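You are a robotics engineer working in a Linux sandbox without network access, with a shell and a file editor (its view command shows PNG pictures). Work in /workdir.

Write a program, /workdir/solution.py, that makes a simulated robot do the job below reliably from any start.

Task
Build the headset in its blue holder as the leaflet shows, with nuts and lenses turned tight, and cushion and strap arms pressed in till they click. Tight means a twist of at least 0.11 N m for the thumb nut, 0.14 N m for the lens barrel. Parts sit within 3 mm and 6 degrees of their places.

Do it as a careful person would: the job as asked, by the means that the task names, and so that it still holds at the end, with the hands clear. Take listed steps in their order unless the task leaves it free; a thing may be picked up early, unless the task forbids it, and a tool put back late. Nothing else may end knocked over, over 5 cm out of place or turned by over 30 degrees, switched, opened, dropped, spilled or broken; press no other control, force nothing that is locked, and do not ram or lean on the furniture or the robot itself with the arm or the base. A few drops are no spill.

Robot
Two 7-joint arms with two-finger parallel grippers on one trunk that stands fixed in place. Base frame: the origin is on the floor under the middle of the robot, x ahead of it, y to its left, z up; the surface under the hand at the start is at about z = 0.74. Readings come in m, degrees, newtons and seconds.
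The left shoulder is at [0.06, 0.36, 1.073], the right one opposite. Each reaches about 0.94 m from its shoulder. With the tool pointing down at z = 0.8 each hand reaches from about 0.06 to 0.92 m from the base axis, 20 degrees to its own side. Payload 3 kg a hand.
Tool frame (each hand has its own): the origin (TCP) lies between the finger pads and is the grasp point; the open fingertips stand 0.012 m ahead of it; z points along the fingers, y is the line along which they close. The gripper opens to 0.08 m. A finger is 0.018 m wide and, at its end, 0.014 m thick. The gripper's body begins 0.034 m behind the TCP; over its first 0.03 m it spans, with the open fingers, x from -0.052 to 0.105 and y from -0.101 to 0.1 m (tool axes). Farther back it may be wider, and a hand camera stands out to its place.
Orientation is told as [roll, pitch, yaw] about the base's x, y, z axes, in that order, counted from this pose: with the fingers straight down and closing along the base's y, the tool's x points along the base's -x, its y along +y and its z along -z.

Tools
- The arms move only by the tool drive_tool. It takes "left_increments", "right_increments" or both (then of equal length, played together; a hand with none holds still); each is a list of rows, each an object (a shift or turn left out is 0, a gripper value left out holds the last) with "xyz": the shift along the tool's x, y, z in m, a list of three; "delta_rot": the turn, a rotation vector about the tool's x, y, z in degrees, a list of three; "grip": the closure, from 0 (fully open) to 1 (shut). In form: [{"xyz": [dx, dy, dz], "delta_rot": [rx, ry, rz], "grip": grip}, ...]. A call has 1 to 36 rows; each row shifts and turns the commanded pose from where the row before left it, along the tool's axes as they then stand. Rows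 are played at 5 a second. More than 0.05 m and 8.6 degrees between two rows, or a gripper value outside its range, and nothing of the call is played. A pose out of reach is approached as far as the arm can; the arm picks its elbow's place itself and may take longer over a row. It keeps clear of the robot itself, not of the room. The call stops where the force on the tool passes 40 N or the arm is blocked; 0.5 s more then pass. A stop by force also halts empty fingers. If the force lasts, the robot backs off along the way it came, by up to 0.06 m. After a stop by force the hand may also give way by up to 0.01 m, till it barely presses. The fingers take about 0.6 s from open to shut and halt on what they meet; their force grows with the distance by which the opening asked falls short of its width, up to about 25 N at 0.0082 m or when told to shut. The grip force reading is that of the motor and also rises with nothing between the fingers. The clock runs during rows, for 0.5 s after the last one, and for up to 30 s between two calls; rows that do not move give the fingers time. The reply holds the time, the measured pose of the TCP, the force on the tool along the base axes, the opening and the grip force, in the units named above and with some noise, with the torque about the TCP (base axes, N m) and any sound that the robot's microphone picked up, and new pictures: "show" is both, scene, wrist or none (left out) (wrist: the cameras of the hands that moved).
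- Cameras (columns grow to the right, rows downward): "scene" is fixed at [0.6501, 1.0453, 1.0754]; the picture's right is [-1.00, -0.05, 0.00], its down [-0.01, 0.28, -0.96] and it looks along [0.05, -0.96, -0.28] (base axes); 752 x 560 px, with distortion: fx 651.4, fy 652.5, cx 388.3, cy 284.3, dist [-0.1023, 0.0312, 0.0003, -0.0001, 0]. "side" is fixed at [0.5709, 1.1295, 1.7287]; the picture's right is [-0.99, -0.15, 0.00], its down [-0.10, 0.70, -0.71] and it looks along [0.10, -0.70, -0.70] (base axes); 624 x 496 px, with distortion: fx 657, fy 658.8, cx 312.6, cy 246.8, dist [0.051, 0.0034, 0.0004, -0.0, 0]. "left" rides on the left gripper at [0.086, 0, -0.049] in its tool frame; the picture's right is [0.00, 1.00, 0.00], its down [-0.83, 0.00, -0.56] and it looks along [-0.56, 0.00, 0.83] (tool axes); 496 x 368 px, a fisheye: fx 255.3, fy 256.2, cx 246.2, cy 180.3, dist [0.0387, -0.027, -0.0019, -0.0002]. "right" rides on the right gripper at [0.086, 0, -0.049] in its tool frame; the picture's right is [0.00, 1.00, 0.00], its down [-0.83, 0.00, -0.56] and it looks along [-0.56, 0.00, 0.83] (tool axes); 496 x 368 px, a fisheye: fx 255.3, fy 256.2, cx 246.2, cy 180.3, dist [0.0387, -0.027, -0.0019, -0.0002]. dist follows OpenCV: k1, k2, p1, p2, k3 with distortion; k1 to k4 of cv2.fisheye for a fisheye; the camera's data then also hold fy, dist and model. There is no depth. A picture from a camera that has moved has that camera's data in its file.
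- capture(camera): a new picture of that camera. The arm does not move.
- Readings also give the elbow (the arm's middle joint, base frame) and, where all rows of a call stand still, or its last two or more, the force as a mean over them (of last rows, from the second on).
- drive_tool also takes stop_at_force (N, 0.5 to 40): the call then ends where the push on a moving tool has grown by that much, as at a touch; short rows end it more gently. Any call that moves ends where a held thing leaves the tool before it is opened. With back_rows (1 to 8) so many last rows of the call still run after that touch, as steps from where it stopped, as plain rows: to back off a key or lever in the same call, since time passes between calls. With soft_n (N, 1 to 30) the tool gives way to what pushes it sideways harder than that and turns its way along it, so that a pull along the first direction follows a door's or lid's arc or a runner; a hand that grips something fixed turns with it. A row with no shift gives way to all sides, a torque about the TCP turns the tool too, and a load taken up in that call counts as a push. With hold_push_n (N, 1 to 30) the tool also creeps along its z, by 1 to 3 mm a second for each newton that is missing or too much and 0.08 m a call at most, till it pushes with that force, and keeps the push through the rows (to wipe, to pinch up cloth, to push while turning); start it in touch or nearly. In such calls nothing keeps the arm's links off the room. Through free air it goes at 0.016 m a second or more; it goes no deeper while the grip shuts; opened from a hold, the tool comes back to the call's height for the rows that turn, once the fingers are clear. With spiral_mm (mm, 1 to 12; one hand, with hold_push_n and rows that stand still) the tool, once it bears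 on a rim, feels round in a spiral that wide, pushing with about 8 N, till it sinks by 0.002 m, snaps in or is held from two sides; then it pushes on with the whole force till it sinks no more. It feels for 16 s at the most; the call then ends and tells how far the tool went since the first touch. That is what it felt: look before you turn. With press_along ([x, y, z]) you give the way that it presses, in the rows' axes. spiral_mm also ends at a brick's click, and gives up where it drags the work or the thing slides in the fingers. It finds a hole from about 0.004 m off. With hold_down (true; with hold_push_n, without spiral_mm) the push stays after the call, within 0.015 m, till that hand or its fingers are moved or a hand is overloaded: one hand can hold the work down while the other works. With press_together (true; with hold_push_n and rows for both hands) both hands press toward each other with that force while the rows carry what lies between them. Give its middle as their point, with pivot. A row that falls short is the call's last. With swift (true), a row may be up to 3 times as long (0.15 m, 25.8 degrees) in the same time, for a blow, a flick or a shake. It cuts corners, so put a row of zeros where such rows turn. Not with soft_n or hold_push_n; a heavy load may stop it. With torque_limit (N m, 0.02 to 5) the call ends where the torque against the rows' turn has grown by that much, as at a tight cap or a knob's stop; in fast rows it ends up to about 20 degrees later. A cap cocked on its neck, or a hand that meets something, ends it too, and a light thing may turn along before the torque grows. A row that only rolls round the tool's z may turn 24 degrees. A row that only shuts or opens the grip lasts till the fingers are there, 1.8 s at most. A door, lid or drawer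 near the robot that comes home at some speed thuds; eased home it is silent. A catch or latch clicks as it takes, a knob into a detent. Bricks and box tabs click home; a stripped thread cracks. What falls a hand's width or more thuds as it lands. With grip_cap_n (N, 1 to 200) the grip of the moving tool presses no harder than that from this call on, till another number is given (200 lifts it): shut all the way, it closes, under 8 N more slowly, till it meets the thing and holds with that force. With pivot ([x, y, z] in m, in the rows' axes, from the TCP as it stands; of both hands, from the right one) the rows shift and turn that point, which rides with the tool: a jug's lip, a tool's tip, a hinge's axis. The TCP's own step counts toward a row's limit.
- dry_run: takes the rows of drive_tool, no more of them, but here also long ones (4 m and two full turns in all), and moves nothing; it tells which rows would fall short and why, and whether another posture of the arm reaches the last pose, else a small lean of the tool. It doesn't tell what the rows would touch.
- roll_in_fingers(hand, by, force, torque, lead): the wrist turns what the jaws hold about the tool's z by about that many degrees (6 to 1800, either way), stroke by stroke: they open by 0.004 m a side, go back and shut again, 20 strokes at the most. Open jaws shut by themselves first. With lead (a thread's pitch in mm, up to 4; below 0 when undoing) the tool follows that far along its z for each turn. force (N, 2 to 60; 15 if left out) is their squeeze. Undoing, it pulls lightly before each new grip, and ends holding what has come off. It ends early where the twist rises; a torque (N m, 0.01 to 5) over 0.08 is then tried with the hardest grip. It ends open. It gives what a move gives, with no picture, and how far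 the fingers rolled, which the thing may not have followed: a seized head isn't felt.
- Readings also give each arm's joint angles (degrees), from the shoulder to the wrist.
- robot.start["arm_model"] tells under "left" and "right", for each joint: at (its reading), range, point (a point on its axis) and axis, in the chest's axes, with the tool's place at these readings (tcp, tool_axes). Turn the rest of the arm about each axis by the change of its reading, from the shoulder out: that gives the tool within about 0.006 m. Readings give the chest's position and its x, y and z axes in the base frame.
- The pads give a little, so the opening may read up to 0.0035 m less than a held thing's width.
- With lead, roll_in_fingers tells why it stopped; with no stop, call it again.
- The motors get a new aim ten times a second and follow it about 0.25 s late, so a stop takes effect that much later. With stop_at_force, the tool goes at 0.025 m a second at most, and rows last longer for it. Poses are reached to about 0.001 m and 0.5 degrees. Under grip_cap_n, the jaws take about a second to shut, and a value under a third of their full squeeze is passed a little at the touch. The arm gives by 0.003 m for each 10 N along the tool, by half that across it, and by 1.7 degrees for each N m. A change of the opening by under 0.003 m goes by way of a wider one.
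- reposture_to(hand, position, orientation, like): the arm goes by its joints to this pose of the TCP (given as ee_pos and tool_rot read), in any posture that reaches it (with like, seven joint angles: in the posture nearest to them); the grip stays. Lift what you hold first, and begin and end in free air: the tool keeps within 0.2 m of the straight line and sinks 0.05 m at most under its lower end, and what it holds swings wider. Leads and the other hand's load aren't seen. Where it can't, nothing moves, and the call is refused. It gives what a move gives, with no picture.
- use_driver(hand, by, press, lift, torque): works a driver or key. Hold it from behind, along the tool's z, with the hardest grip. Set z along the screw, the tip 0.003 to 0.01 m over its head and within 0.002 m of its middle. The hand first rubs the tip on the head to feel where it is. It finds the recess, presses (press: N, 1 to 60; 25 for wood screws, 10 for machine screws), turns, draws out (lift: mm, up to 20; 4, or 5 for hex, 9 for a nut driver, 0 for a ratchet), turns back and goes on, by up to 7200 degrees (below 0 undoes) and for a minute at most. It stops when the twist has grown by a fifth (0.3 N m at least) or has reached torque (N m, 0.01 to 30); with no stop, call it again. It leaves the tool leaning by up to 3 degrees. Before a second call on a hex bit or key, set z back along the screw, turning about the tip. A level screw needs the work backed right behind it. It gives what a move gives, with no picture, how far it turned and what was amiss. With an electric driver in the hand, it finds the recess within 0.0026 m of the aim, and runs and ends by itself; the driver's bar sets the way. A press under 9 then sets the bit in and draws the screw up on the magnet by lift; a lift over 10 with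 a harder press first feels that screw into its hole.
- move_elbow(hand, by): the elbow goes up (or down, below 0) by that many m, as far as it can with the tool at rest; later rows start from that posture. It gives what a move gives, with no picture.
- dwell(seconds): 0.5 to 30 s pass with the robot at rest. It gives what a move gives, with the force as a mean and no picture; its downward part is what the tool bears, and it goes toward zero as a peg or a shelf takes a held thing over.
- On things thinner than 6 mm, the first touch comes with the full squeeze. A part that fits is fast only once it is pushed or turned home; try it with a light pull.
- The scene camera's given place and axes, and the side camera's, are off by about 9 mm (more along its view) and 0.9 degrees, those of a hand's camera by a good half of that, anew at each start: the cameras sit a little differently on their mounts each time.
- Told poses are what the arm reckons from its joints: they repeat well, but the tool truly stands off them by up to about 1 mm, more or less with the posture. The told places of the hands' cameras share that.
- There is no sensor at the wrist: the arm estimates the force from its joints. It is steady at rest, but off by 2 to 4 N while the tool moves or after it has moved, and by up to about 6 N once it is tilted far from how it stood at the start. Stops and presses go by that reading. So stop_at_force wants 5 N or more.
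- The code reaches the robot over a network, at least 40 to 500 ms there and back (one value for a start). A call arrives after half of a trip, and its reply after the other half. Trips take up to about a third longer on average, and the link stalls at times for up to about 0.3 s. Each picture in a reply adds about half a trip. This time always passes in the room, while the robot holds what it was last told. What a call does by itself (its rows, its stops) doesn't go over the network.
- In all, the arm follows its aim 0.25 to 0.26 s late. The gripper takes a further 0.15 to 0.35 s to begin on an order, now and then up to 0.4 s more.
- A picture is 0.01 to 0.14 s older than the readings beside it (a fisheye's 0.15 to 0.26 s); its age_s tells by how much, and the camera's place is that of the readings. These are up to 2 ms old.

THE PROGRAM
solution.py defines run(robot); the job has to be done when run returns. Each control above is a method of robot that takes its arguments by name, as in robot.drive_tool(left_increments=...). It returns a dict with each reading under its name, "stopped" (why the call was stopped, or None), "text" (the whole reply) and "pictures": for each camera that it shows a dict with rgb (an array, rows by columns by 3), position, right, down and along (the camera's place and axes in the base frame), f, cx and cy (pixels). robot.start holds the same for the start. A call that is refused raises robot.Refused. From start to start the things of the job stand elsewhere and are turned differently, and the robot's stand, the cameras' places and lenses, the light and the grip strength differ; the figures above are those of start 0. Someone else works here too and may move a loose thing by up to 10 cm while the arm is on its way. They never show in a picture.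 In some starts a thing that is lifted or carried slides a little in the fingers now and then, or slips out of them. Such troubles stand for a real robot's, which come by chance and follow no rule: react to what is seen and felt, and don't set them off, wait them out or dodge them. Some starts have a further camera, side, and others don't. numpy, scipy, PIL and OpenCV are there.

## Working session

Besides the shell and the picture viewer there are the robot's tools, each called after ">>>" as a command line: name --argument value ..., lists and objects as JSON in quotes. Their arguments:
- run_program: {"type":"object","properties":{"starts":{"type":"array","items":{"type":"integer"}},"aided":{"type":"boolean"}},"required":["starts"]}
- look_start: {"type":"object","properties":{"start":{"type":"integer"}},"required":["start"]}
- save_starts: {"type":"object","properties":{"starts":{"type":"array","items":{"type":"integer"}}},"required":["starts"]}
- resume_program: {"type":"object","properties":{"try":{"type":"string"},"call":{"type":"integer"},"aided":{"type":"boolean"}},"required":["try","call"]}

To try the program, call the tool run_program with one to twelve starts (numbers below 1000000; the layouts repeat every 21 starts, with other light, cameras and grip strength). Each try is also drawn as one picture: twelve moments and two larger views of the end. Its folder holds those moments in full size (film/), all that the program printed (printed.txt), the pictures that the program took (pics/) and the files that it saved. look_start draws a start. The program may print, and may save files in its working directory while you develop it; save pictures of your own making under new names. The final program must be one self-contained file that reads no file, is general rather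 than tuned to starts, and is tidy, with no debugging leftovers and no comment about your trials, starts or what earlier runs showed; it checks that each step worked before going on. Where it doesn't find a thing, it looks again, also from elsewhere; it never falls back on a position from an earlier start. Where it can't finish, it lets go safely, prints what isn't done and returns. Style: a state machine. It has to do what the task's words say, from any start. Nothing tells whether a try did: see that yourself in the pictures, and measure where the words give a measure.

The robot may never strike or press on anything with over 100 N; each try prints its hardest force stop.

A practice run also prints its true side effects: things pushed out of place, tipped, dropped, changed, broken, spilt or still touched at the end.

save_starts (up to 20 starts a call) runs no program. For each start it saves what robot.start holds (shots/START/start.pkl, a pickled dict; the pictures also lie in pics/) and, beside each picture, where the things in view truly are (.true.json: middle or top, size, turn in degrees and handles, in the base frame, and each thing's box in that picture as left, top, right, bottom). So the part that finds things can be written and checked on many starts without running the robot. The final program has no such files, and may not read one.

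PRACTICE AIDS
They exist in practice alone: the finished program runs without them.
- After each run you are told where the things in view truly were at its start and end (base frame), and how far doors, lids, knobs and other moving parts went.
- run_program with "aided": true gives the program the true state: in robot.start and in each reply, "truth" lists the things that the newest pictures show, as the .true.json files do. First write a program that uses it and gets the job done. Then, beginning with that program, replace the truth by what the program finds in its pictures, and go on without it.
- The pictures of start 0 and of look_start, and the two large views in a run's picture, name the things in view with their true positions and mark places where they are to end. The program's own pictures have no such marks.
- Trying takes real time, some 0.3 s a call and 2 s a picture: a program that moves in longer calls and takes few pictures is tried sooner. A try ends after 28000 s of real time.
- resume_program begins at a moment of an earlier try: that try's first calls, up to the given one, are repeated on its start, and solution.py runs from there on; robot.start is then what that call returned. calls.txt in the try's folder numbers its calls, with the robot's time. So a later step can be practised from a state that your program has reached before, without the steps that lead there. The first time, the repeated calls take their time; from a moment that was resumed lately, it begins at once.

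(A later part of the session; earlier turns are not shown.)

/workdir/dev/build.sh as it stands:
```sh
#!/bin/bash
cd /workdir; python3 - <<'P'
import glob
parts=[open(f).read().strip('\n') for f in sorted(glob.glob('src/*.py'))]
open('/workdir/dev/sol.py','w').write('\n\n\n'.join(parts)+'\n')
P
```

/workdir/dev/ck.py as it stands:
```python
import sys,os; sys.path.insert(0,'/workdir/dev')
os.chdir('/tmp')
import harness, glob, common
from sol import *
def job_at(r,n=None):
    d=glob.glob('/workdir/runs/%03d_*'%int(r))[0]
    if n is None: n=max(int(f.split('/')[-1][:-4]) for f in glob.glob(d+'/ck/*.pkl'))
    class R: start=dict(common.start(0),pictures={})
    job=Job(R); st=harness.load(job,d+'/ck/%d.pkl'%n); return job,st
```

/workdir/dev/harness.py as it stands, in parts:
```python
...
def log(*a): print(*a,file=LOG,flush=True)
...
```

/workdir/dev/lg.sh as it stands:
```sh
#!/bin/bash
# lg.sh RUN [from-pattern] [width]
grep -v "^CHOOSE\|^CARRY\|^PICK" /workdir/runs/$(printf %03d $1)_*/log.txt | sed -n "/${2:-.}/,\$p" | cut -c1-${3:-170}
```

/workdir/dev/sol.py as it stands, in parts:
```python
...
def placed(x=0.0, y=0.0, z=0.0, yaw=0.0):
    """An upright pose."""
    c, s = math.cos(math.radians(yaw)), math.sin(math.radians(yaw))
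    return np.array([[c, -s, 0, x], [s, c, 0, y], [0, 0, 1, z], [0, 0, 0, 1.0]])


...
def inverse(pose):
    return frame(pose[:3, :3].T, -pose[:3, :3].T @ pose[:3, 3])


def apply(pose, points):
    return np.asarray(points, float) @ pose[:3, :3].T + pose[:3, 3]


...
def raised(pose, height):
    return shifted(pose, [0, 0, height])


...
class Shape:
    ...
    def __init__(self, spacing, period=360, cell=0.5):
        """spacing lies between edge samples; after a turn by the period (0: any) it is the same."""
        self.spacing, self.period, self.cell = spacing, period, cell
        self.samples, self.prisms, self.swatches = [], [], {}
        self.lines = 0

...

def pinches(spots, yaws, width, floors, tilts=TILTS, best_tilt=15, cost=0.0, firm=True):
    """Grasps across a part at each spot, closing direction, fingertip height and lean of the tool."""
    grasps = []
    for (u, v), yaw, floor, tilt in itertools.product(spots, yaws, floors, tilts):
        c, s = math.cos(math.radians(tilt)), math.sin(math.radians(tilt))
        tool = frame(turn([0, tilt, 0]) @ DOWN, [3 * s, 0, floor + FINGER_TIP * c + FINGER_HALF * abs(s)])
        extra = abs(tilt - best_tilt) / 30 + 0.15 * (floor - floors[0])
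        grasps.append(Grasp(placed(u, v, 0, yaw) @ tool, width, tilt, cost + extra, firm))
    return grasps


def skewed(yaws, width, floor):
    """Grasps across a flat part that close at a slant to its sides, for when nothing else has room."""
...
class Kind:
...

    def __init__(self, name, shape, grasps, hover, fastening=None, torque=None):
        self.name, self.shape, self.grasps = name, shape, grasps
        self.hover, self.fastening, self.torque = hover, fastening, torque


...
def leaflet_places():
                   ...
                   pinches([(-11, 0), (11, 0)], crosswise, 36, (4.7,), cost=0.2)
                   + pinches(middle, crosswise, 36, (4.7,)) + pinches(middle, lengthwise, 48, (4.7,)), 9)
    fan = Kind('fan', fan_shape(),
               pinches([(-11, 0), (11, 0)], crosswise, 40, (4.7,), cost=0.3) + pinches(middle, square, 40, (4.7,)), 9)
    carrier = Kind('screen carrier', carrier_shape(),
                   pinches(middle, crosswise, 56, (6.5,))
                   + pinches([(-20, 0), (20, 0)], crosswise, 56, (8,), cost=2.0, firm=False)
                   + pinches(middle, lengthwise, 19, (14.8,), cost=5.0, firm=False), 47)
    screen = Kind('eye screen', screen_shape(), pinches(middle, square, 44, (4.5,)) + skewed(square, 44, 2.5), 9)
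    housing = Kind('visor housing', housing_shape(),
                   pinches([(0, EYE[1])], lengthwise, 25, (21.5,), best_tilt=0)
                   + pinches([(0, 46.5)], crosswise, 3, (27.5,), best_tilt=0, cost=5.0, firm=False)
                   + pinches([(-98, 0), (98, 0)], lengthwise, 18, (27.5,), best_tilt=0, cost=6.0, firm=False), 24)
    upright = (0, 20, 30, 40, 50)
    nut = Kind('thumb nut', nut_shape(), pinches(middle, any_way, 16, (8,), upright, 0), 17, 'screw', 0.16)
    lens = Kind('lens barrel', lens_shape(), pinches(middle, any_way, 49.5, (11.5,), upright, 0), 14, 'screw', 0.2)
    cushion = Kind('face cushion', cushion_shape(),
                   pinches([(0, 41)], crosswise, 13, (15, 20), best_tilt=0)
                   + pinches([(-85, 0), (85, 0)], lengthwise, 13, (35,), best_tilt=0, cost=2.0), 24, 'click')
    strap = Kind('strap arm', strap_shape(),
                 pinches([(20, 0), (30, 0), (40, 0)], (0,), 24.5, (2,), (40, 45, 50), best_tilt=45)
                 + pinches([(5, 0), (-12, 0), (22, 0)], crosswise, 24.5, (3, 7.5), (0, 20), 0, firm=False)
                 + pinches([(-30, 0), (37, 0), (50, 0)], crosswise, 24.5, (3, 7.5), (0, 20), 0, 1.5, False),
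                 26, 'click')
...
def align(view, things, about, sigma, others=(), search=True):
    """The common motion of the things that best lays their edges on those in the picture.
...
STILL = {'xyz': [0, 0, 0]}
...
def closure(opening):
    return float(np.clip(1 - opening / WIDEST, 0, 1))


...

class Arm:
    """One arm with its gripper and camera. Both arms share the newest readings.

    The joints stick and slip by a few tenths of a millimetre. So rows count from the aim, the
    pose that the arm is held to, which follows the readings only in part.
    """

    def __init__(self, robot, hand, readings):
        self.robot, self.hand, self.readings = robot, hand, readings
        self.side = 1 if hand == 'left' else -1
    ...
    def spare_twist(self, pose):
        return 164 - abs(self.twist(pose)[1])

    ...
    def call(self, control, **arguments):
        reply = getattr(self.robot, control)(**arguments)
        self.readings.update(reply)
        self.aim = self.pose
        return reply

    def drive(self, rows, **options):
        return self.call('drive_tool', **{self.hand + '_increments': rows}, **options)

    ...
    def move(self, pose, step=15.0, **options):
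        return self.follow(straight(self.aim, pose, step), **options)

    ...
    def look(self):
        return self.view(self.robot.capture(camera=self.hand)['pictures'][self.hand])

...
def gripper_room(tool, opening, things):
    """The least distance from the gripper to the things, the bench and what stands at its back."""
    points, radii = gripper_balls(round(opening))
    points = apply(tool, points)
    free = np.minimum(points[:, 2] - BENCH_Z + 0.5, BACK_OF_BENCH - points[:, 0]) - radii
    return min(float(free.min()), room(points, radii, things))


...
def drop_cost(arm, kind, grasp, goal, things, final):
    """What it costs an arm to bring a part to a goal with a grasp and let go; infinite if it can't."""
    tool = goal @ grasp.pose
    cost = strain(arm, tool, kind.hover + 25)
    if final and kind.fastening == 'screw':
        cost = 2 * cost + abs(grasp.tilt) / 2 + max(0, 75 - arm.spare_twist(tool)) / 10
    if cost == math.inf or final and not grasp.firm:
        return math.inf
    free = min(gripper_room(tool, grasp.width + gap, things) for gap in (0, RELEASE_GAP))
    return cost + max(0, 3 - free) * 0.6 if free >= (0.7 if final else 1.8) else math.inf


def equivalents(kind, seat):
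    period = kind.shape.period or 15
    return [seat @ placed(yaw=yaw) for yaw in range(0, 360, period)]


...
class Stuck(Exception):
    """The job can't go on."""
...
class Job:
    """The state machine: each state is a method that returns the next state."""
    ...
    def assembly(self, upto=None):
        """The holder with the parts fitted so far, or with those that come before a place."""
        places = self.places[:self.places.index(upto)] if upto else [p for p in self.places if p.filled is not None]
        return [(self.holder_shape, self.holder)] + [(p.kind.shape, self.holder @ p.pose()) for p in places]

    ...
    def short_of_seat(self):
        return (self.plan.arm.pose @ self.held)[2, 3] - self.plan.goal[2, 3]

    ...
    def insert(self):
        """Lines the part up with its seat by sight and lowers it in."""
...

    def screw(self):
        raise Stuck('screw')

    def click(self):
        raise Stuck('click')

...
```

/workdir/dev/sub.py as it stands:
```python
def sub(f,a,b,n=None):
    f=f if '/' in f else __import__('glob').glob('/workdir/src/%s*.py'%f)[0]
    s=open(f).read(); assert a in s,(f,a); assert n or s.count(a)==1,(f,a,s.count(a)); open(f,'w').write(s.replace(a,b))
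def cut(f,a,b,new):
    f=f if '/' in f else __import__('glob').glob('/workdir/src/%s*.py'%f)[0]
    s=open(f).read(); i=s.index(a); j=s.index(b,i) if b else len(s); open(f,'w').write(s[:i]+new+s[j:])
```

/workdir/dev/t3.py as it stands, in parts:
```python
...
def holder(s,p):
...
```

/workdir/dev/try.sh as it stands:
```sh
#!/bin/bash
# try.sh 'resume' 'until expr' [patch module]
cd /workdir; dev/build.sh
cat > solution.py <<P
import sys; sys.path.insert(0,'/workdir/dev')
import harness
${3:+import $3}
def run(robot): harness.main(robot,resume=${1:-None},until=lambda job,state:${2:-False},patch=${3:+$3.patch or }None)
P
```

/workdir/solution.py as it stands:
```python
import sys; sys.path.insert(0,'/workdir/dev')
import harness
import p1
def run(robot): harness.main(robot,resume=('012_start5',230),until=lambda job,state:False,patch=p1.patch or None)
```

```bash
cd /workdir; python3 - <<'P'
import sys; sys.path.insert(0,'dev')
from sub import *
sub('50','''class Arm:
''','''def rolls(angle):
    """Rows that roll a tool about its own axis."""
    count = math.ceil(abs(angle) / 23.5)
    return [{'delta_rot': [0, 0, angle / count]} for _ in range(count)]


class Arm:
''')
sub('35','''    def __init__(self, name, shape, grasps, hover, fastening=None, torque=None):
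        self.name, self.shape, self.grasps = name, shape, grasps
        self.hover, self.fastening, self.torque = hover, fastening, torque
''','''    def __init__(self, name, shape, grasps, hover, fastening=None, thread=None):
        self.name, self.shape, self.grasps = name, shape, grasps
        self.hover, self.fastening, self.thread = hover, fastening, thread
''')
sub('35','''

def pinches(''','''# A thread's pitch, and the twist in N m that it is tightened with.
Thread = collections.namedtuple('Thread', 'pitch torque')


def pinches(''')
sub('35',"(8,), upright, 0), 17, 'screw', 0.16)","(9.4,), upright, 0), 17, 'screw', Thread(0.8, 0.17))")
sub('35',"14, 'screw', 0.2)","14, 'screw', Thread(1.5, 0.2))")
sub('35',"skewed(square, 44, 2.5), 9)","skewed(square, 44, 2.5), 9)")
sub('60','''    if final and kind.fastening == 'screw':
        cost = 2 * cost + abs(grasp.tilt) / 2 + max(0, 75 - arm.spare_twist(tool)) / 10
''','''    if final and kind.thread:
        cost = math.inf if grasp.tilt else 2 * cost + max(0, 75 - arm.spare_twist(tool)) / 10
''')
sub('60','''def equivalents(''','''def free_roll(arm, tool, opening, things):
    """How far back and forth an upright tool can roll about its axis."""
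    limits = []
    for way in -5, 5:
        angle = 0
        while abs(angle) < 270:
            pose = tool @ placed(yaw=angle + way)
            if arm.spare_twist(pose) < 28 or gripper_room(pose, opening, things) < 1.0:
                break
            angle += way
        limits.append(angle)
    return limits


def equivalents(''')
cut('70','    def screw(self):','    def click(self):','''    def height_on_thread(self, expected):
        """How far the part is seen to stand over its seat."""
        goal = self.plan.goal
        fit = align(self.plan.arm.look(), [(self.part.kind.shape, raised(goal, expected))], goal,
                    (0.5, 0.5, 1.5, 0.05, 0.05, 0.01), self.assembly())
        return expected + apply(fit.change, goal[:3, 3])[2] - goal[2, 3]

    def screw(self):
        """Runs the part down its thread with light strokes of the wrist."""
        arm, thread = self.plan.arm, self.part.kind.thread
        loose, light = {'grip': closure(self.plan.grasp.width + RELEASE_GAP)}, {'grip': closure(arm.width - 1.5)}
        back, forth = free_roll(arm, self.plan.goal @ inverse(self.held), self.plan.grasp.width + RELEASE_GAP, self.assembly())
        stroke = forth - back
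        advance = thread.pitch * stroke / 360
        arm.move(raised(arm.pose, -0.5))
        arm.drive(rolls(forth) + [STILL])
        height = self.short_of_seat()
        print(back, forth, height)
        for _ in range(6):
            count = max(2, min(6, math.ceil(height / advance)))
            for _ in range(count):
                sink = {'xyz': [0, 0, np.clip(self.short_of_seat(), 0, advance) / 1000]}
                arm.drive([loose, sink] + rolls(-stroke) + [STILL, light, STILL] + rolls(stroke) + [STILL])
            was, height = height, self.height_on_thread(max(0, height - count * advance))
            if height < 0.3 or height > was - count * advance / 3:
                break
        arm.drive([loose] + rolls(-stroke) + [STILL])
        return self.tighten

    def tighten(self):
        arm, thread = self.plan.arm, self.part.kind.thread
        for _ in range(8):
            reply = arm.call('roll_in_fingers', hand=arm.hand, by=80, lead=thread.pitch, torque=thread.torque)
            if 'rose to the torque' in reply['text']:
                self.height_on_thread(0)
                self.held = None
                return self.inspect
        raise Stuck('tighten')

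''')
P
dev/try.sh "('012_start5',230)" "state=='screw' and 'lens' in job.place.name"
```

```text
(no output)
```

>>> resume_program --try "012_start5" --call 230

```text
start 5: the program ran to its end; ended at 674 s after 39 calls; force stops 0; side effects: none; picture: runs/017_start5/film.png
truly, at the start (base frame, m): main board middle [0.792, 0.453, 0.746], turned 154.0 degrees; flat battery middle [0.647, 0.131, 0.745], turned -57.0 degrees; cooling fan middle [0.699, 0.288, 0.745], turned 75.0 degrees; screen carrier middle [0.823, 0.218, 0.749], turned -84.0 degrees; visor housing middle [0.848, -0.279, 0.757], turned -86.0 degrees; camera module middle [0.581, -0.024, 0.748], turned 126.0 degrees; eye screen middle [0.582, 0.456, 0.745], turned 6.0 degrees; camera module middle [0.603, 0.253, 0.748], turned -8.0 degrees; eye screen middle [0.926, 0.264, 0.745], turned -59.0 degrees; thumb nut middle [0.836, -0.14, 0.748], turned -37.0 degrees; lens barrel middle [0.584, -0.13, 0.751], turned -61.0 degrees; strap arm middle [0.578, 0.095, 0.745], turned 99.0 degrees; thumb nut middle [0.678, -0.453, 0.748], turned -76.0 degrees; lens barrel middle [0.581, -0.288, 0.751], turned -120.0 degrees; strap arm middle [0.665, 0.006, 0.745], turned -109.0 degrees; face cushion middle [0.703, -0.251, 0.767], turned -78.0 degrees
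truly, at the end (base frame, m): visor housing middle [0.76, -0.001, 0.779], turned -91.0 degrees; eye screen middle [0.766, 0.03, 0.778], turned -1.0 degrees; eye screen middle [0.766, -0.034, 0.778], turned -1.0 degrees; thumb nut middle [0.836, -0.14, 0.748], turned -37.0 degrees; lens barrel middle [0.584, -0.13, 0.751], turned -61.0 degrees; strap arm middle [0.578, 0.095, 0.745], turned 99.0 degrees; thumb nut middle [0.761, 0.073, 0.799], turned -159.0 degrees; lens barrel middle [0.581, -0.288, 0.751], turned -120.0 degrees; strap arm middle [0.63, 0.201, 0.745], turned 180.0 degrees; face cushion middle [0.703, -0.251, 0.767], turned -78.0 degrees; front cover middle [0.76, 0.0, 0.775], turned -91.0 degrees; leaflet middle [1.024, -0.035, 0.873], turned -90.0 degrees
-10 10 4.919201593979324
STUCK tighten
done ['visor housing'] calls 269 real 220
```

```bash
cd /workdir; dev/lg.sh 17 . 200 | tail -14; cat > dev/t21.py <<'P'
from ck import *
job,st=job_at(12,230)
np.set_printoptions(precision=1,suppress=True,linewidth=220)
for name,floors in (('left thumb nut',(8,9.4,10.5,11.5)),('left lens barrel',(11.5,13,15,17)),('right lens barrel',(11.5,13,15,17))):
    pl=[p for p in job.places if p.name==name][0]
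    seat=job.holder@pl.pose(); w=pl.kind.grasps[0].width
    for fl in floors:
        g=pinches([(0,0)],[0],w,(fl,),(0,))[0]
        print(name,fl,np.array([gripper_room(seat@placed(yaw=a)@g.pose,w+5,job.assembly(pl)) for a in range(0,181,10)]))
P
python3 dev/t21.py
```

```text
  #258 550s L 8r  [760.6 72.8 811.8] pg[0.28 -0.53 4.33 -0.10 0.12 -10.17] w15.7 F [1.1 0.6 -0.7] Tz -0.01 q7 -72 
  #259 553s L 8r  [760.7 72.9 811.9] pg[0.17 -0.46 4.43 -0.20 0.13 -10.07] w15.1 F [0.3 0.4 0.2] Tz -0.10 q7 -72 
     fit p260 thumb nut sup 0.68 n50 [-0.01 -0.32 0.38 0.00 0.00 0.00]
  #261 555s L 3r  [760.8 72.7 811.9] pg[0.38 -0.49 4.42 -0.19 -0.05 9.93] w21.1 F [0.0 -0.7 -0.6] Tz -0.07 q7 -54 
TIGHTEN @261
  #262 562s L roll_in_fingers by=80 lead=0.8 torque=0.17 [760.7 72.9 811.8] pg[0.57 -0.19 4.33 0.04 0.14 -69.97] w25.3 F [2.1 -1.2 0.1] Tz -0.15 q7 -127 fingers rolled: 80.0 | strokes: 2
  #263 577s L roll_in_fingers by=80 lead=0.8 torque=0.17 [760.5 72.9 811.9] pg[0.72 -0.43 4.43 0.01 0.15 -90.37] w25.4 F [0.3 0.1 -0.1] Tz 0.00 q7 -146 fingers rolled: 80.0 | strokes: 2
  #264 591s L roll_in_fingers by=80 lead=0.8 torque=0.17 [760.4 72.9 811.9] pg[0.88 -0.70 4.43 -0.06 -0.15 -110.17] w25.4 F [0.8 -0.2 -2.1] Tz -0.02 q7 -165 fingers rolled: 80.0 | strokes: 2
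  #265 605s L roll_in_fingers by=80 lead=0.8 torque=0.17 [760.5 72.4 811.9] pg[1.39 -0.76 4.42 -0.32 -0.20 -130.27] w24.2 F [1.1 0.7 0.3] Tz -0.01 q7 -184 fingers rolled: 80.0 | strokes: 2
  #266 626s L roll_in_fingers by=80 lead=0.8 torque=0.17 [759.5 72.0 812.2] pg[1.52 -1.57 4.73 -0.54 0.07 -90.57] w25.4 F [0.5 -0.7 0.0] Tz 0.15 q7 -147 fingers rolled: 80.0 | strokes: 2
  #267 640s L roll_in_fingers by=80 lead=0.8 torque=0.17 [760.3 71.6 812.2] pg[2.01 -0.85 4.72 -0.61 0.04 -110.57] w24.2 F [2.1 -0.5 -1.3] Tz -0.06 q7 -166 fingers rolled: 80.0 | strokes: 2
  #268 653s L roll_in_fingers by=80 lead=0.8 torque=0.17 [759.9 71.2 812.5] pg[2.52 -1.34 5.02 -0.54 -0.03 -130.57] w25.3 F [0.7 0.4 -0.4] Tz 0.07 q7 -184 fingers rolled: 80.0 | strokes: 2
  #269 674s L roll_in_fingers by=80 lead=0.8 torque=0.17 [760.1 72.3 812.1] pg[1.14 -0.97 4.62 -0.70 0.23 -90.27] w25.4 F [2.5 -1.2 -2.1] Tz 0.05 q7 -147 fingers rolled: 80.0 | strokes: 2
STUCK tighten
left thumb nut 8 [4.5 1.3 0.6 0.6 0.6 0.6 0.6 0.6 0.6 0.6 0.6 0.6 0.6 0.6 0.6 0.6 0.6 1.3 4.5]
left thumb nut 9.4 [4.9 2.3 2.  2.  2.  2.  2.  2.  2.  2.  2.  2.  2.  2.  2.  2.  2.  2.3 4.9]
left thumb nut 10.5 [5.4 3.3 3.1 3.1 3.1 3.1 3.1 3.1 3.1 3.1 3.1 3.1 3.1 3.1 3.1 3.1 3.1 3.3 5.4]
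left thumb nut 11.5 [6.1 4.2 4.1 4.1 4.1 4.1 4.1 4.1 4.1 4.1 4.1 4.1 4.1 4.1 4.1 4.1 4.1 4.3 6.1]
left lens barrel 11.5 [ 1.8  1.8  1.8  1.8  1.8  1.8  3.7  3.8 -2.2 -4.  -4.  -4.  -2.   4.   1.8  1.8  1.8  1.8  1.8]
left lens barrel 13 [ 3.3  3.3  3.3  3.3  3.3  3.3  4.6  3.8 -2.2 -3.7 -3.7 -3.7 -2.   4.   3.3  3.3  3.3  3.3  3.3]
left lens barrel 15 [ 5.3  5.3  5.3  5.3  5.3  5.3  6.2  3.8 -2.2 -4.5 -4.5 -4.5 -2.   4.   5.3  5.3  5.3  5.3  5.3]
left lens barrel 17 [ 7.3  7.3  7.3  7.3  7.3  7.3  8.   3.8 -2.2 -2.5 -2.5 -2.5 -2.   4.   7.3  7.3  7.3  7.3  7.3]
right lens barrel 11.5 [ 1.8  1.8  1.8  1.8  1.8  4.2 -2.2 -4.  -4.  -4.  -2.4 -2.   2.4  1.8  1.8  1.8  1.8  1.8  1.8]
right lens barrel 13 [ 3.3  3.3  3.3  3.3  3.3  4.2 -2.2 -3.7 -3.7 -3.7 -2.4 -2.   2.4  3.3  3.3  3.3  3.3  3.3  3.3]
right lens barrel 15 [ 5.3  5.3  5.3  5.3  5.3  4.2 -2.2 -4.5 -4.5 -4.5 -2.4 -2.   2.4  5.3  5.3  5.3  5.3  5.3  5.3]
right lens barrel 17 [ 7.3  7.3  7.3  7.3  7.3  4.2 -2.2 -2.5 -2.5 -2.5 -2.4 -2.   2.4  7.3  7.3  7.3  7.3  7.3  7.3]
```

```bash
cd /workdir; cat > dev/p2.py <<'P'
import sol
def patch(job,log):
    raw=sol.free_roll
    sol.free_roll=lambda arm,tool,opening,things: raw(arm,sol.raised(tool,1),opening,things)
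P
sed -i 's/by=80, lead/by=45, lead/' src/70_job.py
dev/try.sh "('012_start5',230)" "state=='screw' and 'lens' in job.place.name" p2
```

```text
(no output)
```

>>> resume_program --try "012_start5" --call 230

```text
start 5: the program ran to its end; ended at 620 s after 21 calls; force stops 0; side effects: none; picture: runs/018_start5/film.png
truly, at the start (base frame, m): main board middle [0.792, 0.453, 0.746], turned 154.0 degrees; flat battery middle [0.647, 0.131, 0.745], turned -57.0 degrees; cooling fan middle [0.699, 0.288, 0.745], turned 75.0 degrees; screen carrier middle [0.823, 0.218, 0.749], turned -84.0 degrees; visor housing middle [0.848, -0.279, 0.757], turned -86.0 degrees; camera module middle [0.581, -0.024, 0.748], turned 126.0 degrees; eye screen middle [0.582, 0.456, 0.745], turned 6.0 degrees; camera module middle [0.603, 0.253, 0.748], turned -8.0 degrees; eye screen middle [0.926, 0.264, 0.745], turned -59.0 degrees; thumb nut middle [0.836, -0.14, 0.748], turned -37.0 degrees; lens barrel middle [0.584, -0.13, 0.751], turned -61.0 degrees; strap arm middle [0.578, 0.095, 0.745], turned 99.0 degrees; thumb nut middle [0.678, -0.453, 0.748], turned -76.0 degrees; lens barrel middle [0.581, -0.288, 0.751], turned -120.0 degrees; strap arm middle [0.665, 0.006, 0.745], turned -109.0 degrees; face cushion middle [0.703, -0.251, 0.767], turned -78.0 degrees
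truly, at the end (base frame, m): screen carrier middle [0.766, 0.001, 0.767], turned -90.0 degrees; visor housing middle [0.76, 0.001, 0.779], turned -91.0 degrees; camera module middle [0.726, -0.045, 0.76], turned 89.0 degrees; eye screen middle [0.768, 0.033, 0.778], turned -1.0 degrees; eye screen middle [0.768, -0.031, 0.778], turned -1.0 degrees; thumb nut middle [0.836, -0.14, 0.748], turned -37.0 degrees; lens barrel middle [0.584, -0.13, 0.751], turned -61.0 degrees; strap arm middle [0.578, 0.095, 0.745], turned 99.0 degrees; thumb nut middle [0.761, 0.074, 0.796], turned 163.0 degrees; lens barrel middle [0.581, -0.288, 0.751], turned -120.0 degrees; strap arm middle [0.63, 0.201, 0.745], turned 180.0 degrees; face cushion middle [0.703, -0.251, 0.767], turned -78.0 degrees; front cover middle [0.76, 0.001, 0.775], turned -91.0 degrees; leaflet middle [1.024, -0.035, 0.873], turned -90.0 degrees
-155 110 4.622343604390153
STUCK tighten
done ['visor housing'] calls 251 real 193
```

```bash
cd /workdir; dev/lg.sh 18 . 250
```

```text
resumed ('012_start5', 230) screw
SCREW @230
  #231 470s L 2r  [760.7 73.5 812.4] pg[-0.40 -0.43 4.93 0.10 -0.06 -0.07] w15.4 F [1.4 0.8 0.5] Tz -0.07 q7 -63 
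  #232 472s L 6r  [760.3 73.2 812.1] pg[0.56 -0.64 4.63 0.19 0.31 -110.27] w15.2 F [2.4 -1.2 0.6] Tz -0.03 q7 -165 
  #233 480s L 30r  [760.7 72.8 810.8] pg[0.97 -0.21 3.33 0.29 0.38 -110.17] w14.8 F [1.4 -0.1 -1.8] Tz 0.03 q7 -164 
  #234 488s L 30r  [760.9 72.8 810.6] pg[1.05 -0.08 3.13 0.39 0.03 -110.17] w15.2 F [2.0 0.2 -0.3] Tz -0.05 q7 -165 
  #235 496s L 30r  [760.6 73.1 809.6] pg[0.74 -0.42 2.13 0.30 -0.04 -110.07] w15.4 F [-0.6 -0.1 1.4] Tz -0.08 q7 -165 
  #236 505s L 30r  [760.6 73.2 810.0] pg[0.55 -0.35 2.53 0.19 0.31 -110.07] w15.6 F [0.0 0.1 0.4] Tz -0.05 q7 -164 
  #237 513s L 30r  [760.4 72.8 808.3] pg[0.93 -0.51 0.82 0.22 0.48 -110.07] w15.8 F [2.1 -0.1 0.1] Tz -0.04 q7 -164 
  #238 520s L 30r  [760.4 73.4 808.3] pg[0.33 -0.51 0.83 0.22 0.48 -110.07] w14.6 F [1.4 1.1 -0.5] Tz -0.04 q7 -164 
     fit p239 thumb nut sup 0.73 n50 [0.43 -0.27 0.08 0.00 0.00 -0.00]
  #240 528s L 30r  [759.9 73.7 808.2] pg[0.01 -1.08 0.73 0.03 0.34 -110.37] w14.6 F [-1.8 0.7 2.7] Tz 0.16 q7 -165 
  #241 536s L 30r  [759.9 73.7 808.2] pg[-0.03 -1.18 0.72 -0.26 0.14 -110.47] w14.8 F [-0.6 0.9 1.3] Tz 0.11 q7 -164 
     fit p242 thumb nut sup 0.77 n50 [0.34 -0.25 -0.37 0.00 0.00 0.00]
  #243 540s L 14r  [759.7 73.0 808.2] pg[0.98 -1.85 0.73 -0.86 -0.72 155.23] w21.2 F [-1.6 -0.1 4.0] Tz 0.12 q7 81 
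TIGHTEN @243
  #244 547s L roll_in_fingers by=45 lead=0.8 torque=0.17 [761.8 73.2 808.6] pg[0.27 0.08 1.12 -0.06 -0.25 109.83] w24.6 F [-0.6 0.0 -0.2] Tz -0.07 q7 39 fingers rolled: 45.0 | strokes: 1
  #245 554s L roll_in_fingers by=45 lead=0.8 torque=0.17 [762.0 73.3 808.6] pg[-0.09 0.36 1.12 -0.20 -0.17 64.63] w24.5 F [0.3 1.5 0.2] Tz -0.05 q7 -2 fingers rolled: 45.0 | strokes: 1
  #246 563s L roll_in_fingers by=45 lead=0.8 torque=0.17 [761.6 71.7 808.6] pg[1.38 0.21 1.12 -0.27 -0.05 19.83] w24.2 F [1.4 -1.6 -0.7] Tz -0.32 q7 -43 fingers rolled: 45.0 | strokes: 1
  #247 570s L roll_in_fingers by=45 lead=0.8 torque=0.17 [760.8 72.4 808.7] pg[0.76 -0.25 1.22 -0.10 0.08 -25.07] w25.3 F [0.3 -2.3 -0.6] Tz -0.09 q7 -85 fingers rolled: 45.0 | strokes: 1
  #248 577s L roll_in_fingers by=45 lead=0.8 torque=0.17 [759.9 72.9 808.9] pg[0.50 -1.02 1.42 -0.13 0.27 -69.87] w25.3 F [0.8 -0.5 -1.1] Tz -0.08 q7 -126 fingers rolled: 45.0 | strokes: 1
  #249 592s L roll_in_fingers by=45 lead=0.8 torque=0.17 [759.9 73.0 809.1] pg[0.80 -1.04 1.63 0.31 0.36 -113.87] w25.4 F [1.0 -0.3 -1.6] Tz -0.09 q7 -167 fingers rolled: 45.0 | strokes: 2
  #250 606s L roll_in_fingers by=45 lead=0.8 torque=0.17 [759.8 72.9 809.5] pg[0.73 -0.98 2.03 0.31 0.67 -97.87] w25.3 F [1.5 0.0 -0.1] Tz -0.07 q7 -152 fingers rolled: 45.0 | strokes: 2
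  #251 620s L roll_in_fingers by=45 lead=0.8 torque=0.17 [760.4 73.3 810.1] pg[0.08 -0.40 2.63 -0.06 0.79 -81.67] w25.6 F [0.9 -1.3 -0.6] Tz 0.01 q7 -137 fingers rolled: 45.0 | strokes: 2
STUCK tighten
```

```bash
cd /workdir; cat shots/5/pics/*right*.true.json | head -c 900; cat > dev/p3.py <<'P'
from sol import *
import sol
def patch(job,log):
    def truth(arm,word,near):
        r=arm.robot.capture(camera=arm.hand)
        for t in r.get('truth',[]):
            if word in str(t) and abs(t.get('middle',[9,9])[1]*1e3-near[1,3])<10: log('      TRUE',{k:v for k,v in t.items() if k not in('box','boxes','size','name')})
    def screw(job):
        arm=job.plan.arm; g=job.plan.goal
        T=lambda: truth(arm,'thumb nut',g)
        T()
        arm.move(raised(arm.pose,-0.5))
        arm.drive(rolls(110)+[STILL]); T()
        for i in range(8):
            sink = {'xyz': [0, 0, np.clip(job.short_of_seat(), 0, .6) / 1000]}
            arm.drive([{'grip':closure(21)},sink]+rolls(-265)+[STILL,{'grip':closure(13.9)},STILL]+rolls(265)+[STILL]); T()
        arm.drive([{'grip':closure(21)}]+rolls(-265)+[STILL]); T()
        for force in (15,25,25):
            arm.call('roll_in_fingers',hand=arm.hand,by=60,lead=0.8,torque=0.16,force=force); T()
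        arm.drive(rolls(-150)+[STILL]); T()
        for force in (25,25):
            arm.call('roll_in_fingers',hand=arm.hand,by=60,torque=0.16,force=force); T()
        raise Stuck('test')
    Job.screw=screw
P
dev/try.sh "('012_start5',230)" "False" p3
```

```text
{"time_s": 0.0, "things": [{"name": "main board", "centre": [0.792, 0.453, 0.746], "size": [0.16, 0.056, 0.013], "yaw": 154.0, "tilt": 0, "foot_top_z": [0.74, 0.753], "box": [452, 203, 498, 253]}, {"name": "flat battery", "centre": [0.647, 0.131, 0.745], "size": [0.048, 0.036, 0.01], "yaw": -57.0, "tilt": 0, "foot_top_z": [0.74, 0.75], "box": [393, 170, 420, 199]}, {"name": "cooling fan", "centre": [0.699, 0.288, 0.745], "size": [0.04, 0.04, 0.01], "yaw": 75.0, "tilt": 0, "foot_top_z": [0.74, 0.75], "box": [442, 194, 464, 216]}, {"name": "screen carrier", "centre": [0.823, 0.218, 0.749], "size": [0.16, 0.056, 0.019], "yaw": -84.0, "tilt": 0, "foot_top_z": [0.74, 0.759], "box": [376, 234, 441, 265]}, {"name": "visor housing", "centre": [0.848, -0.279, 0.757], "size": [0.214, 0.096, 0.034], "yaw": -86.0, "tilt": 0, "foot_top_z": [0.74, 0.774], "box": [141, 243, 238, 290]}, {"name": "camera
```

>>> resume_program --try "012_start5" --call 230 --aided true

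```text
start 5: the program ran to its end; ended at 575 s after 34 calls; force stops 1, the hardest at 40 N; side effects: none; picture: runs/019_start5/film.png
truly, at the start (base frame, m): main board middle [0.792, 0.453, 0.746], turned 154.0 degrees; flat battery middle [0.647, 0.131, 0.745], turned -57.0 degrees; cooling fan middle [0.699, 0.288, 0.745], turned 75.0 degrees; screen carrier middle [0.823, 0.218, 0.749], turned -84.0 degrees; visor housing middle [0.848, -0.279, 0.757], turned -86.0 degrees; camera module middle [0.581, -0.024, 0.748], turned 126.0 degrees; eye screen middle [0.582, 0.456, 0.745], turned 6.0 degrees; camera module middle [0.603, 0.253, 0.748], turned -8.0 degrees; eye screen middle [0.926, 0.264, 0.745], turned -59.0 degrees; thumb nut middle [0.836, -0.14, 0.748], turned -37.0 degrees; lens barrel middle [0.584, -0.13, 0.751], turned -61.0 degrees; strap arm middle [0.578, 0.095, 0.745], turned 99.0 degrees; thumb nut middle [0.678, -0.453, 0.748], turned -76.0 degrees; lens barrel middle [0.581, -0.288, 0.751], turned -120.0 degrees; strap arm middle [0.665, 0.006, 0.745], turned -109.0 degrees; face cushion middle [0.703, -0.251, 0.767], turned -78.0 degrees
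truly, at the end (base frame, m): screen carrier middle [0.766, 0.0, 0.767], turned -91.0 degrees; visor housing middle [0.76, 0.0, 0.779], turned -91.0 degrees; eye screen middle [0.767, 0.032, 0.778], turned -1.0 degrees; eye screen middle [0.766, -0.031, 0.778], turned -1.0 degrees; thumb nut middle [0.836, -0.14, 0.748], turned -37.0 degrees; lens barrel middle [0.584, -0.13, 0.751], turned -61.0 degrees; strap arm middle [0.578, 0.095, 0.745], turned 99.0 degrees; thumb nut middle [0.761, 0.073, 0.796], turned 175.0 degrees; lens barrel middle [0.581, -0.288, 0.751], turned -120.0 degrees; strap arm middle [0.63, 0.201, 0.745], turned 180.0 degrees; face cushion middle [0.703, -0.251, 0.767], turned -78.0 degrees; front cover middle [0.76, 0.0, 0.775], turned -91.0 degrees; leaflet middle [1.024, -0.035, 0.873], turned -90.0 degrees
STUCK test
done ['visor housing'] calls 264 real 184
```

```bash
cd /workdir; dev/lg.sh 19 . 250
```

```text
resumed ('012_start5', 230) screw
SCREW @230
  #232 470s L 2r  [760.7 73.5 812.4] pg[-0.40 -0.43 4.93 0.10 -0.06 -0.07] w15.4 F [1.6 0.7 0.8] Tz -0.07 q7 -63 
  #233 472s L 6r  [760.2 73.0 812.2] pg[0.71 -0.76 4.73 0.03 0.34 -110.07] w15.4 F [1.0 0.4 0.8] Tz -0.16 q7 -165 
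  #235 481s L 30r  [760.2 73.0 810.7] pg[0.74 -0.78 3.23 0.10 0.25 -110.17] w14.6 F [-0.1 -0.7 -0.9] Tz -0.10 q7 -164 
  #237 490s L 30r  [760.7 73.1 811.2] pg[0.64 -0.16 3.73 0.32 0.55 -109.97] w15.0 F [2.6 1.2 2.0] Tz 0.00 q7 -164 
  #239 498s L 30r  [760.4 73.6 809.9] pg[0.24 -0.62 2.43 0.30 -0.04 -110.07] w15.2 F [1.5 -0.1 -0.8] Tz -0.11 q7 -165 
  #241 506s L 30r  [760.7 73.1 808.9] pg[0.66 -0.22 1.42 0.29 0.38 -109.97] w15.4 F [0.3 -0.7 -1.4] Tz -0.18 q7 -164 
  #243 514s L 30r  [760.6 73.2 808.9] pg[0.66 -0.35 1.43 0.49 0.09 -110.07] w15.7 F [1.5 0.1 0.8] Tz -0.03 q7 -165 
  #245 522s L 30r  [760.6 73.2 809.2] pg[0.53 -0.42 1.72 0.00 0.18 -109.97] w15.7 F [1.6 -0.2 1.3] Tz 0.02 q7 -164 
  #247 530s L 30r  [760.7 72.8 808.3] pg[0.92 -0.24 0.82 0.13 0.41 -110.27] w14.6 F [0.4 -0.5 2.5] Tz 0.07 q7 -165 
  #249 535s L 30r  [760.2 73.0 808.5] pg[0.92 -1.47 1.03 -0.74 -0.18 155.33] w19.4 F [-1.4 0.9 0.5] Tz -0.05 q7 81 stops so far: 1, the hardest at 40 N | STOP 16: the force on the tool passed its limit at 40 N (the readings are from after the stop) c
  #251 537s L 14r  [760.7 72.1 809.4] pg[1.84 -0.55 1.92 0.29 0.10 -147.37] w21.1 F [2.0 0.7 0.5] Tz 0.02 q7 119 left hand out of reach, approached as far as the arm can: row 4 (row 4: joint 7 at its end (1 is at the shoulder); short by 0.0 m and 9.0
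  #253 544s L roll_in_fingers by=60 lead=0.8 torque=0.16 force=15 [759.3 71.5 809.2] pg[2.43 -2.44 1.73 -0.84 0.01 152.53] w24.6 F [1.7 0.1 -0.1] Tz -0.06 q7 64 stops so far: 1, the hardest at 40 N | fingers rolled: 60.0 | strokes: 1
  #255 551s L roll_in_fingers by=60 lead=0.8 torque=0.16 force=25 [759.6 71.3 809.3] pg[2.21 -2.25 1.83 -0.71 -0.18 92.53] w23.4 F [0.3 0.9 -1.5] Tz 0.03 q7 12 stops so far: 1, the hardest at 40 N | fingers rolled: 60.0 | strokes: 1
  #257 558s L roll_in_fingers by=60 lead=0.8 torque=0.16 force=25 [760.0 72.8 808.4] pg[0.36 -1.60 0.92 -0.63 -0.16 32.63] w23.4 F [1.2 -0.9 1.3] Tz 0.09 q7 -40 stops so far: 1, the hardest at 40 N | fingers rolled: 60.0 | strokes: 1
  #259 561s L 8r  [760.0 73.1 808.9] pg[0.96 -1.42 1.43 0.92 0.41 -177.26] w23.4 F [0.8 -1.0 -0.4] Tz -0.16 q7 100 stops so far: 1, the hardest at 40 N
  #261 568s L roll_in_fingers by=60 torque=0.16 force=25 [760.0 72.2 808.8] pg[1.56 -1.77 1.33 -0.76 -0.39 122.63] w25.1 F [-0.7 -1.5 -1.3] Tz -0.10 q7 47 stops so far: 1, the hardest at 40 N | fingers rolled: 60.0 | strokes: 1
  #263 575s L roll_in_fingers by=60 torque=0.16 force=25 [760.3 72.7 808.9] pg[0.52 -1.38 1.42 -0.35 -0.14 62.53] w24.4 F [1.1 0.8 -0.5] Tz -0.04 q7 -6 stops so far: 1, the hardest at 40 N | fingers rolled: 60.0 | strokes: 1
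STUCK test
```

```bash
cd /workdir; cat > dev/p3.py <<'P'
from sol import *
import sol
def truth(log,arm,word,near):
    r=arm.robot.capture(camera=arm.hand); T=r.get('truth',[])
    T=T['things'] if isinstance(T,dict) else T
    hit=[t for t in T if word in t['name'] and np.hypot(*(np.array(t['centre'][:2])*1e3-near[:2,3]))<15]
    log('      TRUE',[{k:v for k,v in t.items() if k not in('box','size','name')} for t in hit] or str(r.get('truth'))[:300])
def patch(job,log):
    def screw(job):
        arm=job.plan.arm; g=job.plan.goal
        T=lambda: truth(log,arm,'thumb nut',g)
        T()
        arm.move(raised(arm.pose,-0.5))
        arm.drive(rolls(110)+[STILL]); T()
        for i in range(8):
            sink = {'xyz': [0, 0, np.clip(job.short_of_seat()-2, 0, .6) / 1000]}
            arm.drive([{'grip':closure(21)},sink]+rolls(-265)+[STILL,{'grip':closure(13.9)},STILL]+rolls(265)+[STILL]); T()
        arm.drive([{'grip':closure(21)}]+rolls(-265)+[STILL]); T()
        for force in (15,25,25):
            arm.call('roll_in_fingers',hand=arm.hand,by=60,lead=0.8,torque=0.16,force=force); T()
        arm.drive(rolls(-150)+[STILL]); T()
        for force in (25,25):
            arm.call('roll_in_fingers',hand=arm.hand,by=60,torque=0.16,force=force); T()
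        raise Stuck('test')
    Job.screw=screw
P
dev/try.sh "('012_start5',230)" "False" p3
```

```text
(no output)
```

>>> resume_program --try "012_start5" --call 230 --aided true

```text
start 5: the program ran to its end; ended at 603 s after 34 calls; force stops 0; side effects: none; picture: runs/020_start5/film.png
truly, at the start (base frame, m): main board middle [0.792, 0.453, 0.746], turned 154.0 degrees; flat battery middle [0.647, 0.131, 0.745], turned -57.0 degrees; cooling fan middle [0.699, 0.288, 0.745], turned 75.0 degrees; screen carrier middle [0.823, 0.218, 0.749], turned -84.0 degrees; visor housing middle [0.848, -0.279, 0.757], turned -86.0 degrees; camera module middle [0.581, -0.024, 0.748], turned 126.0 degrees; eye screen middle [0.582, 0.456, 0.745], turned 6.0 degrees; camera module middle [0.603, 0.253, 0.748], turned -8.0 degrees; eye screen middle [0.926, 0.264, 0.745], turned -59.0 degrees; thumb nut middle [0.836, -0.14, 0.748], turned -37.0 degrees; lens barrel middle [0.584, -0.13, 0.751], turned -61.0 degrees; strap arm middle [0.578, 0.095, 0.745], turned 99.0 degrees; thumb nut middle [0.678, -0.453, 0.748], turned -76.0 degrees; lens barrel middle [0.581, -0.288, 0.751], turned -120.0 degrees; strap arm middle [0.665, 0.006, 0.745], turned -109.0 degrees; face cushion middle [0.703, -0.251, 0.767], turned -78.0 degrees
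truly, at the end (base frame, m): screen carrier middle [0.766, 0.001, 0.767], turned -91.0 degrees; visor housing middle [0.76, 0.001, 0.779], turned -91.0 degrees; eye screen middle [0.767, 0.033, 0.778], turned -1.0 degrees; eye screen middle [0.767, -0.031, 0.778], turned -1.0 degrees; thumb nut middle [0.836, -0.14, 0.748], turned -37.0 degrees; lens barrel middle [0.584, -0.13, 0.751], turned -61.0 degrees; strap arm middle [0.578, 0.095, 0.745], turned 99.0 degrees; thumb nut middle [0.761, 0.074, 0.796], turned 151.0 degrees; lens barrel middle [0.581, -0.288, 0.751], turned -120.0 degrees; strap arm middle [0.63, 0.201, 0.745], turned 180.0 degrees; face cushion middle [0.703, -0.251, 0.767], turned -78.0 degrees; front cover middle [0.76, 0.001, 0.775], turned -91.0 degrees; leaflet middle [1.024, -0.035, 0.873], turned -90.0 degrees
STUCK test
done ['visor housing'] calls 264 real 217
```

```bash
cd /workdir; dev/lg.sh 20 . 230
```

```text
resumed ('012_start5', 230) screw
SCREW @230
      TRUE [{'centre': [0.761, 0.073, 0.801], 'yaw': -179.0, 'tilt': 0, 'foot_top_z': [0.793, 0.81]}]
  #232 470s L 2r  [760.7 73.5 812.4] pg[-0.40 -0.43 4.93 0.10 -0.06 -0.07] w15.4 F [1.5 0.8 0.7] Tz -0.08 q7 -63 
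  #233 472s L 6r  [760.2 73.3 812.1] pg[0.50 -0.84 4.63 0.14 -0.01 -110.27] w15.4 F [0.8 -2.6 0.3] Tz -0.14 q7 -165 
      TRUE [{'centre': [0.76, 0.074, 0.801], 'yaw': 71.0, 'tilt': 0, 'foot_top_z': [0.792, 0.81]}]
  #235 480s L 30r  [760.1 73.2 811.2] pg[0.62 -0.79 3.73 0.45 0.35 -110.47] w14.6 F [0.5 -0.4 -0.9] Tz -0.12 q7 -165 
      TRUE [{'centre': [0.76, 0.074, 0.8], 'yaw': -178.0, 'tilt': 0, 'foot_top_z': [0.792, 0.809]}]
  #237 488s L 30r  [760.7 73.3 810.3] pg[0.52 -0.27 2.83 0.33 0.12 -110.17] w15.1 F [0.9 -0.9 -0.7] Tz 0.01 q7 -165 
      TRUE [{'centre': [0.761, 0.074, 0.8], 'yaw': -84.0, 'tilt': 0, 'foot_top_z': [0.791, 0.808]}]
  #239 497s L 30r  [760.7 73.2 809.7] pg[0.58 -0.18 2.23 0.39 0.45 -110.07] w15.4 F [1.7 -0.6 -1.6] Tz -0.01 q7 -164 
      TRUE [{'centre': [0.761, 0.074, 0.8], 'yaw': 10.0, 'tilt': 0, 'foot_top_z': [0.791, 0.808]}]
  #241 506s L 30r  [761.0 73.2 810.4] pg[0.56 0.09 2.93 0.29 0.38 -109.97] w15.5 F [1.4 -1.7 0.6] Tz -0.02 q7 -164 
      TRUE [{'centre': [0.761, 0.074, 0.799], 'yaw': 104.0, 'tilt': 0, 'foot_top_z': [0.79, 0.807]}]
  #243 514s L 30r  [760.5 73.3 809.1] pg[0.55 -0.49 1.63 0.39 0.03 -110.07] w15.7 F [0.6 0.6 -0.4] Tz 0.11 q7 -165 
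      TRUE [{'centre': [0.761, 0.073, 0.798], 'yaw': -161.0, 'tilt': 0, 'foot_top_z': [0.79, 0.807]}]
  #245 522s L 30r  [760.9 73.3 809.2] pg[0.40 -0.07 1.72 0.03 0.34 -109.97] w15.7 F [0.8 0.5 -0.8] Tz 0.03 q7 -164 
      TRUE [{'centre': [0.761, 0.073, 0.798], 'yaw': -62.0, 'tilt': 0, 'foot_top_z': [0.79, 0.807]}]
  #247 531s L 30r  [760.4 73.0 809.6] pg[0.74 -0.47 2.13 0.32 0.55 -109.87] w14.8 F [0.1 0.0 2.1] Tz 0.10 q7 -164 
      TRUE [{'centre': [0.76, 0.074, 0.797], 'yaw': 48.0, 'tilt': 0, 'foot_top_z': [0.788, 0.805]}]
  #249 539s L 30r  [760.5 73.1 808.7] pg[0.69 -0.46 1.22 0.26 0.22 -110.07] w15.4 F [1.1 -1.1 -0.7] Tz -0.26 q7 -164 
      TRUE [{'centre': [0.761, 0.073, 0.796], 'yaw': -169.0, 'tilt': 0, 'foot_top_z': [0.788, 0.805]}]
  #251 543s L 14r  [760.1 72.7 808.5] pg[1.20 -1.53 1.03 -0.63 -0.34 154.93] w21.4 F [1.0 0.2 -0.4] Tz -0.05 q7 80 
      TRUE [{'centre': [0.761, 0.074, 0.796], 'yaw': -169.0, 'tilt': 0, 'foot_top_z': [0.788, 0.805]}]
  #253 550s L roll_in_fingers by=60 lead=0.8 torque=0.16 force=15 [760.2 73.3 808.7] pg[0.10 -1.63 1.23 -0.39 -0.02 94.93] w24.8 F [3.0 -0.2 -1.7] Tz 0.02 q7 26 fingers rolled: 60.0 | strokes: 1
      TRUE [{'centre': [0.761, 0.074, 0.796], 'yaw': 168.0, 'tilt': 0, 'foot_top_z': [0.788, 0.805]}]
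  #255 567s L roll_in_fingers by=60 lead=0.8 torque=0.16 force=25 [760.7 73.5 808.6] pg[-0.32 -0.92 1.12 -0.11 -0.12 63.93] w24.2 F [1.7 -1.6 -3.1] Tz -0.14 q7 -2 fingers rolled: 60.0 | strokes: 2
      TRUE [{'centre': [0.761, 0.074, 0.796], 'yaw': 154.0, 'tilt': 0, 'foot_top_z': [0.788, 0.805]}]
  #257 580s L roll_in_fingers by=60 lead=0.8 torque=0.16 force=25 [760.8 73.2 808.7] pg[-0.09 -0.70 1.22 -0.19 -0.14 39.03] w25.4 F [2.3 0.6 -0.7] Tz 0.01 q7 -25 fingers rolled: 22.0 | strokes: 2 | stopped: the twist at the wrist 
      TRUE [{'centre': [0.761, 0.073, 0.796], 'yaw': 153.0, 'tilt': 0, 'foot_top_z': [0.788, 0.805]}]
  #259 582s L 8r  [760.8 73.0 809.1] pg[1.02 -0.59 1.63 0.70 0.30 -170.87] w25.4 F [2.2 -0.6 -0.4] Tz 0.04 q7 113 
      TRUE [{'centre': [0.761, 0.073, 0.796], 'yaw': 153.0, 'tilt': 0, 'foot_top_z': [0.788, 0.805]}]
  #261 595s L roll_in_fingers by=60 torque=0.16 force=25 [760.8 72.6 809.1] pg[1.40 -0.79 1.63 -0.81 -0.01 172.93] w24.4 F [1.0 -1.8 -1.4] Tz 0.14 q7 98 fingers rolled: 11.0 | strokes: 2 | stopped: the twist at the wrist rose to t
      TRUE [{'centre': [0.761, 0.074, 0.796], 'yaw': 152.0, 'tilt': 0, 'foot_top_z': [0.788, 0.805]}]
  #263 603s L roll_in_fingers by=60 torque=0.16 force=25 [760.6 73.1 809.1] pg[0.45 -1.28 1.63 -0.54 0.08 112.53] w24.2 F [1.3 0.2 -1.1] Tz 0.13 q7 42 fingers rolled: 60.0 | strokes: 1
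      TRUE [{'centre': [0.761, 0.074, 0.796], 'yaw': 151.0, 'tilt': 0, 'foot_top_z': [0.788, 0.805]}]
STUCK test
```

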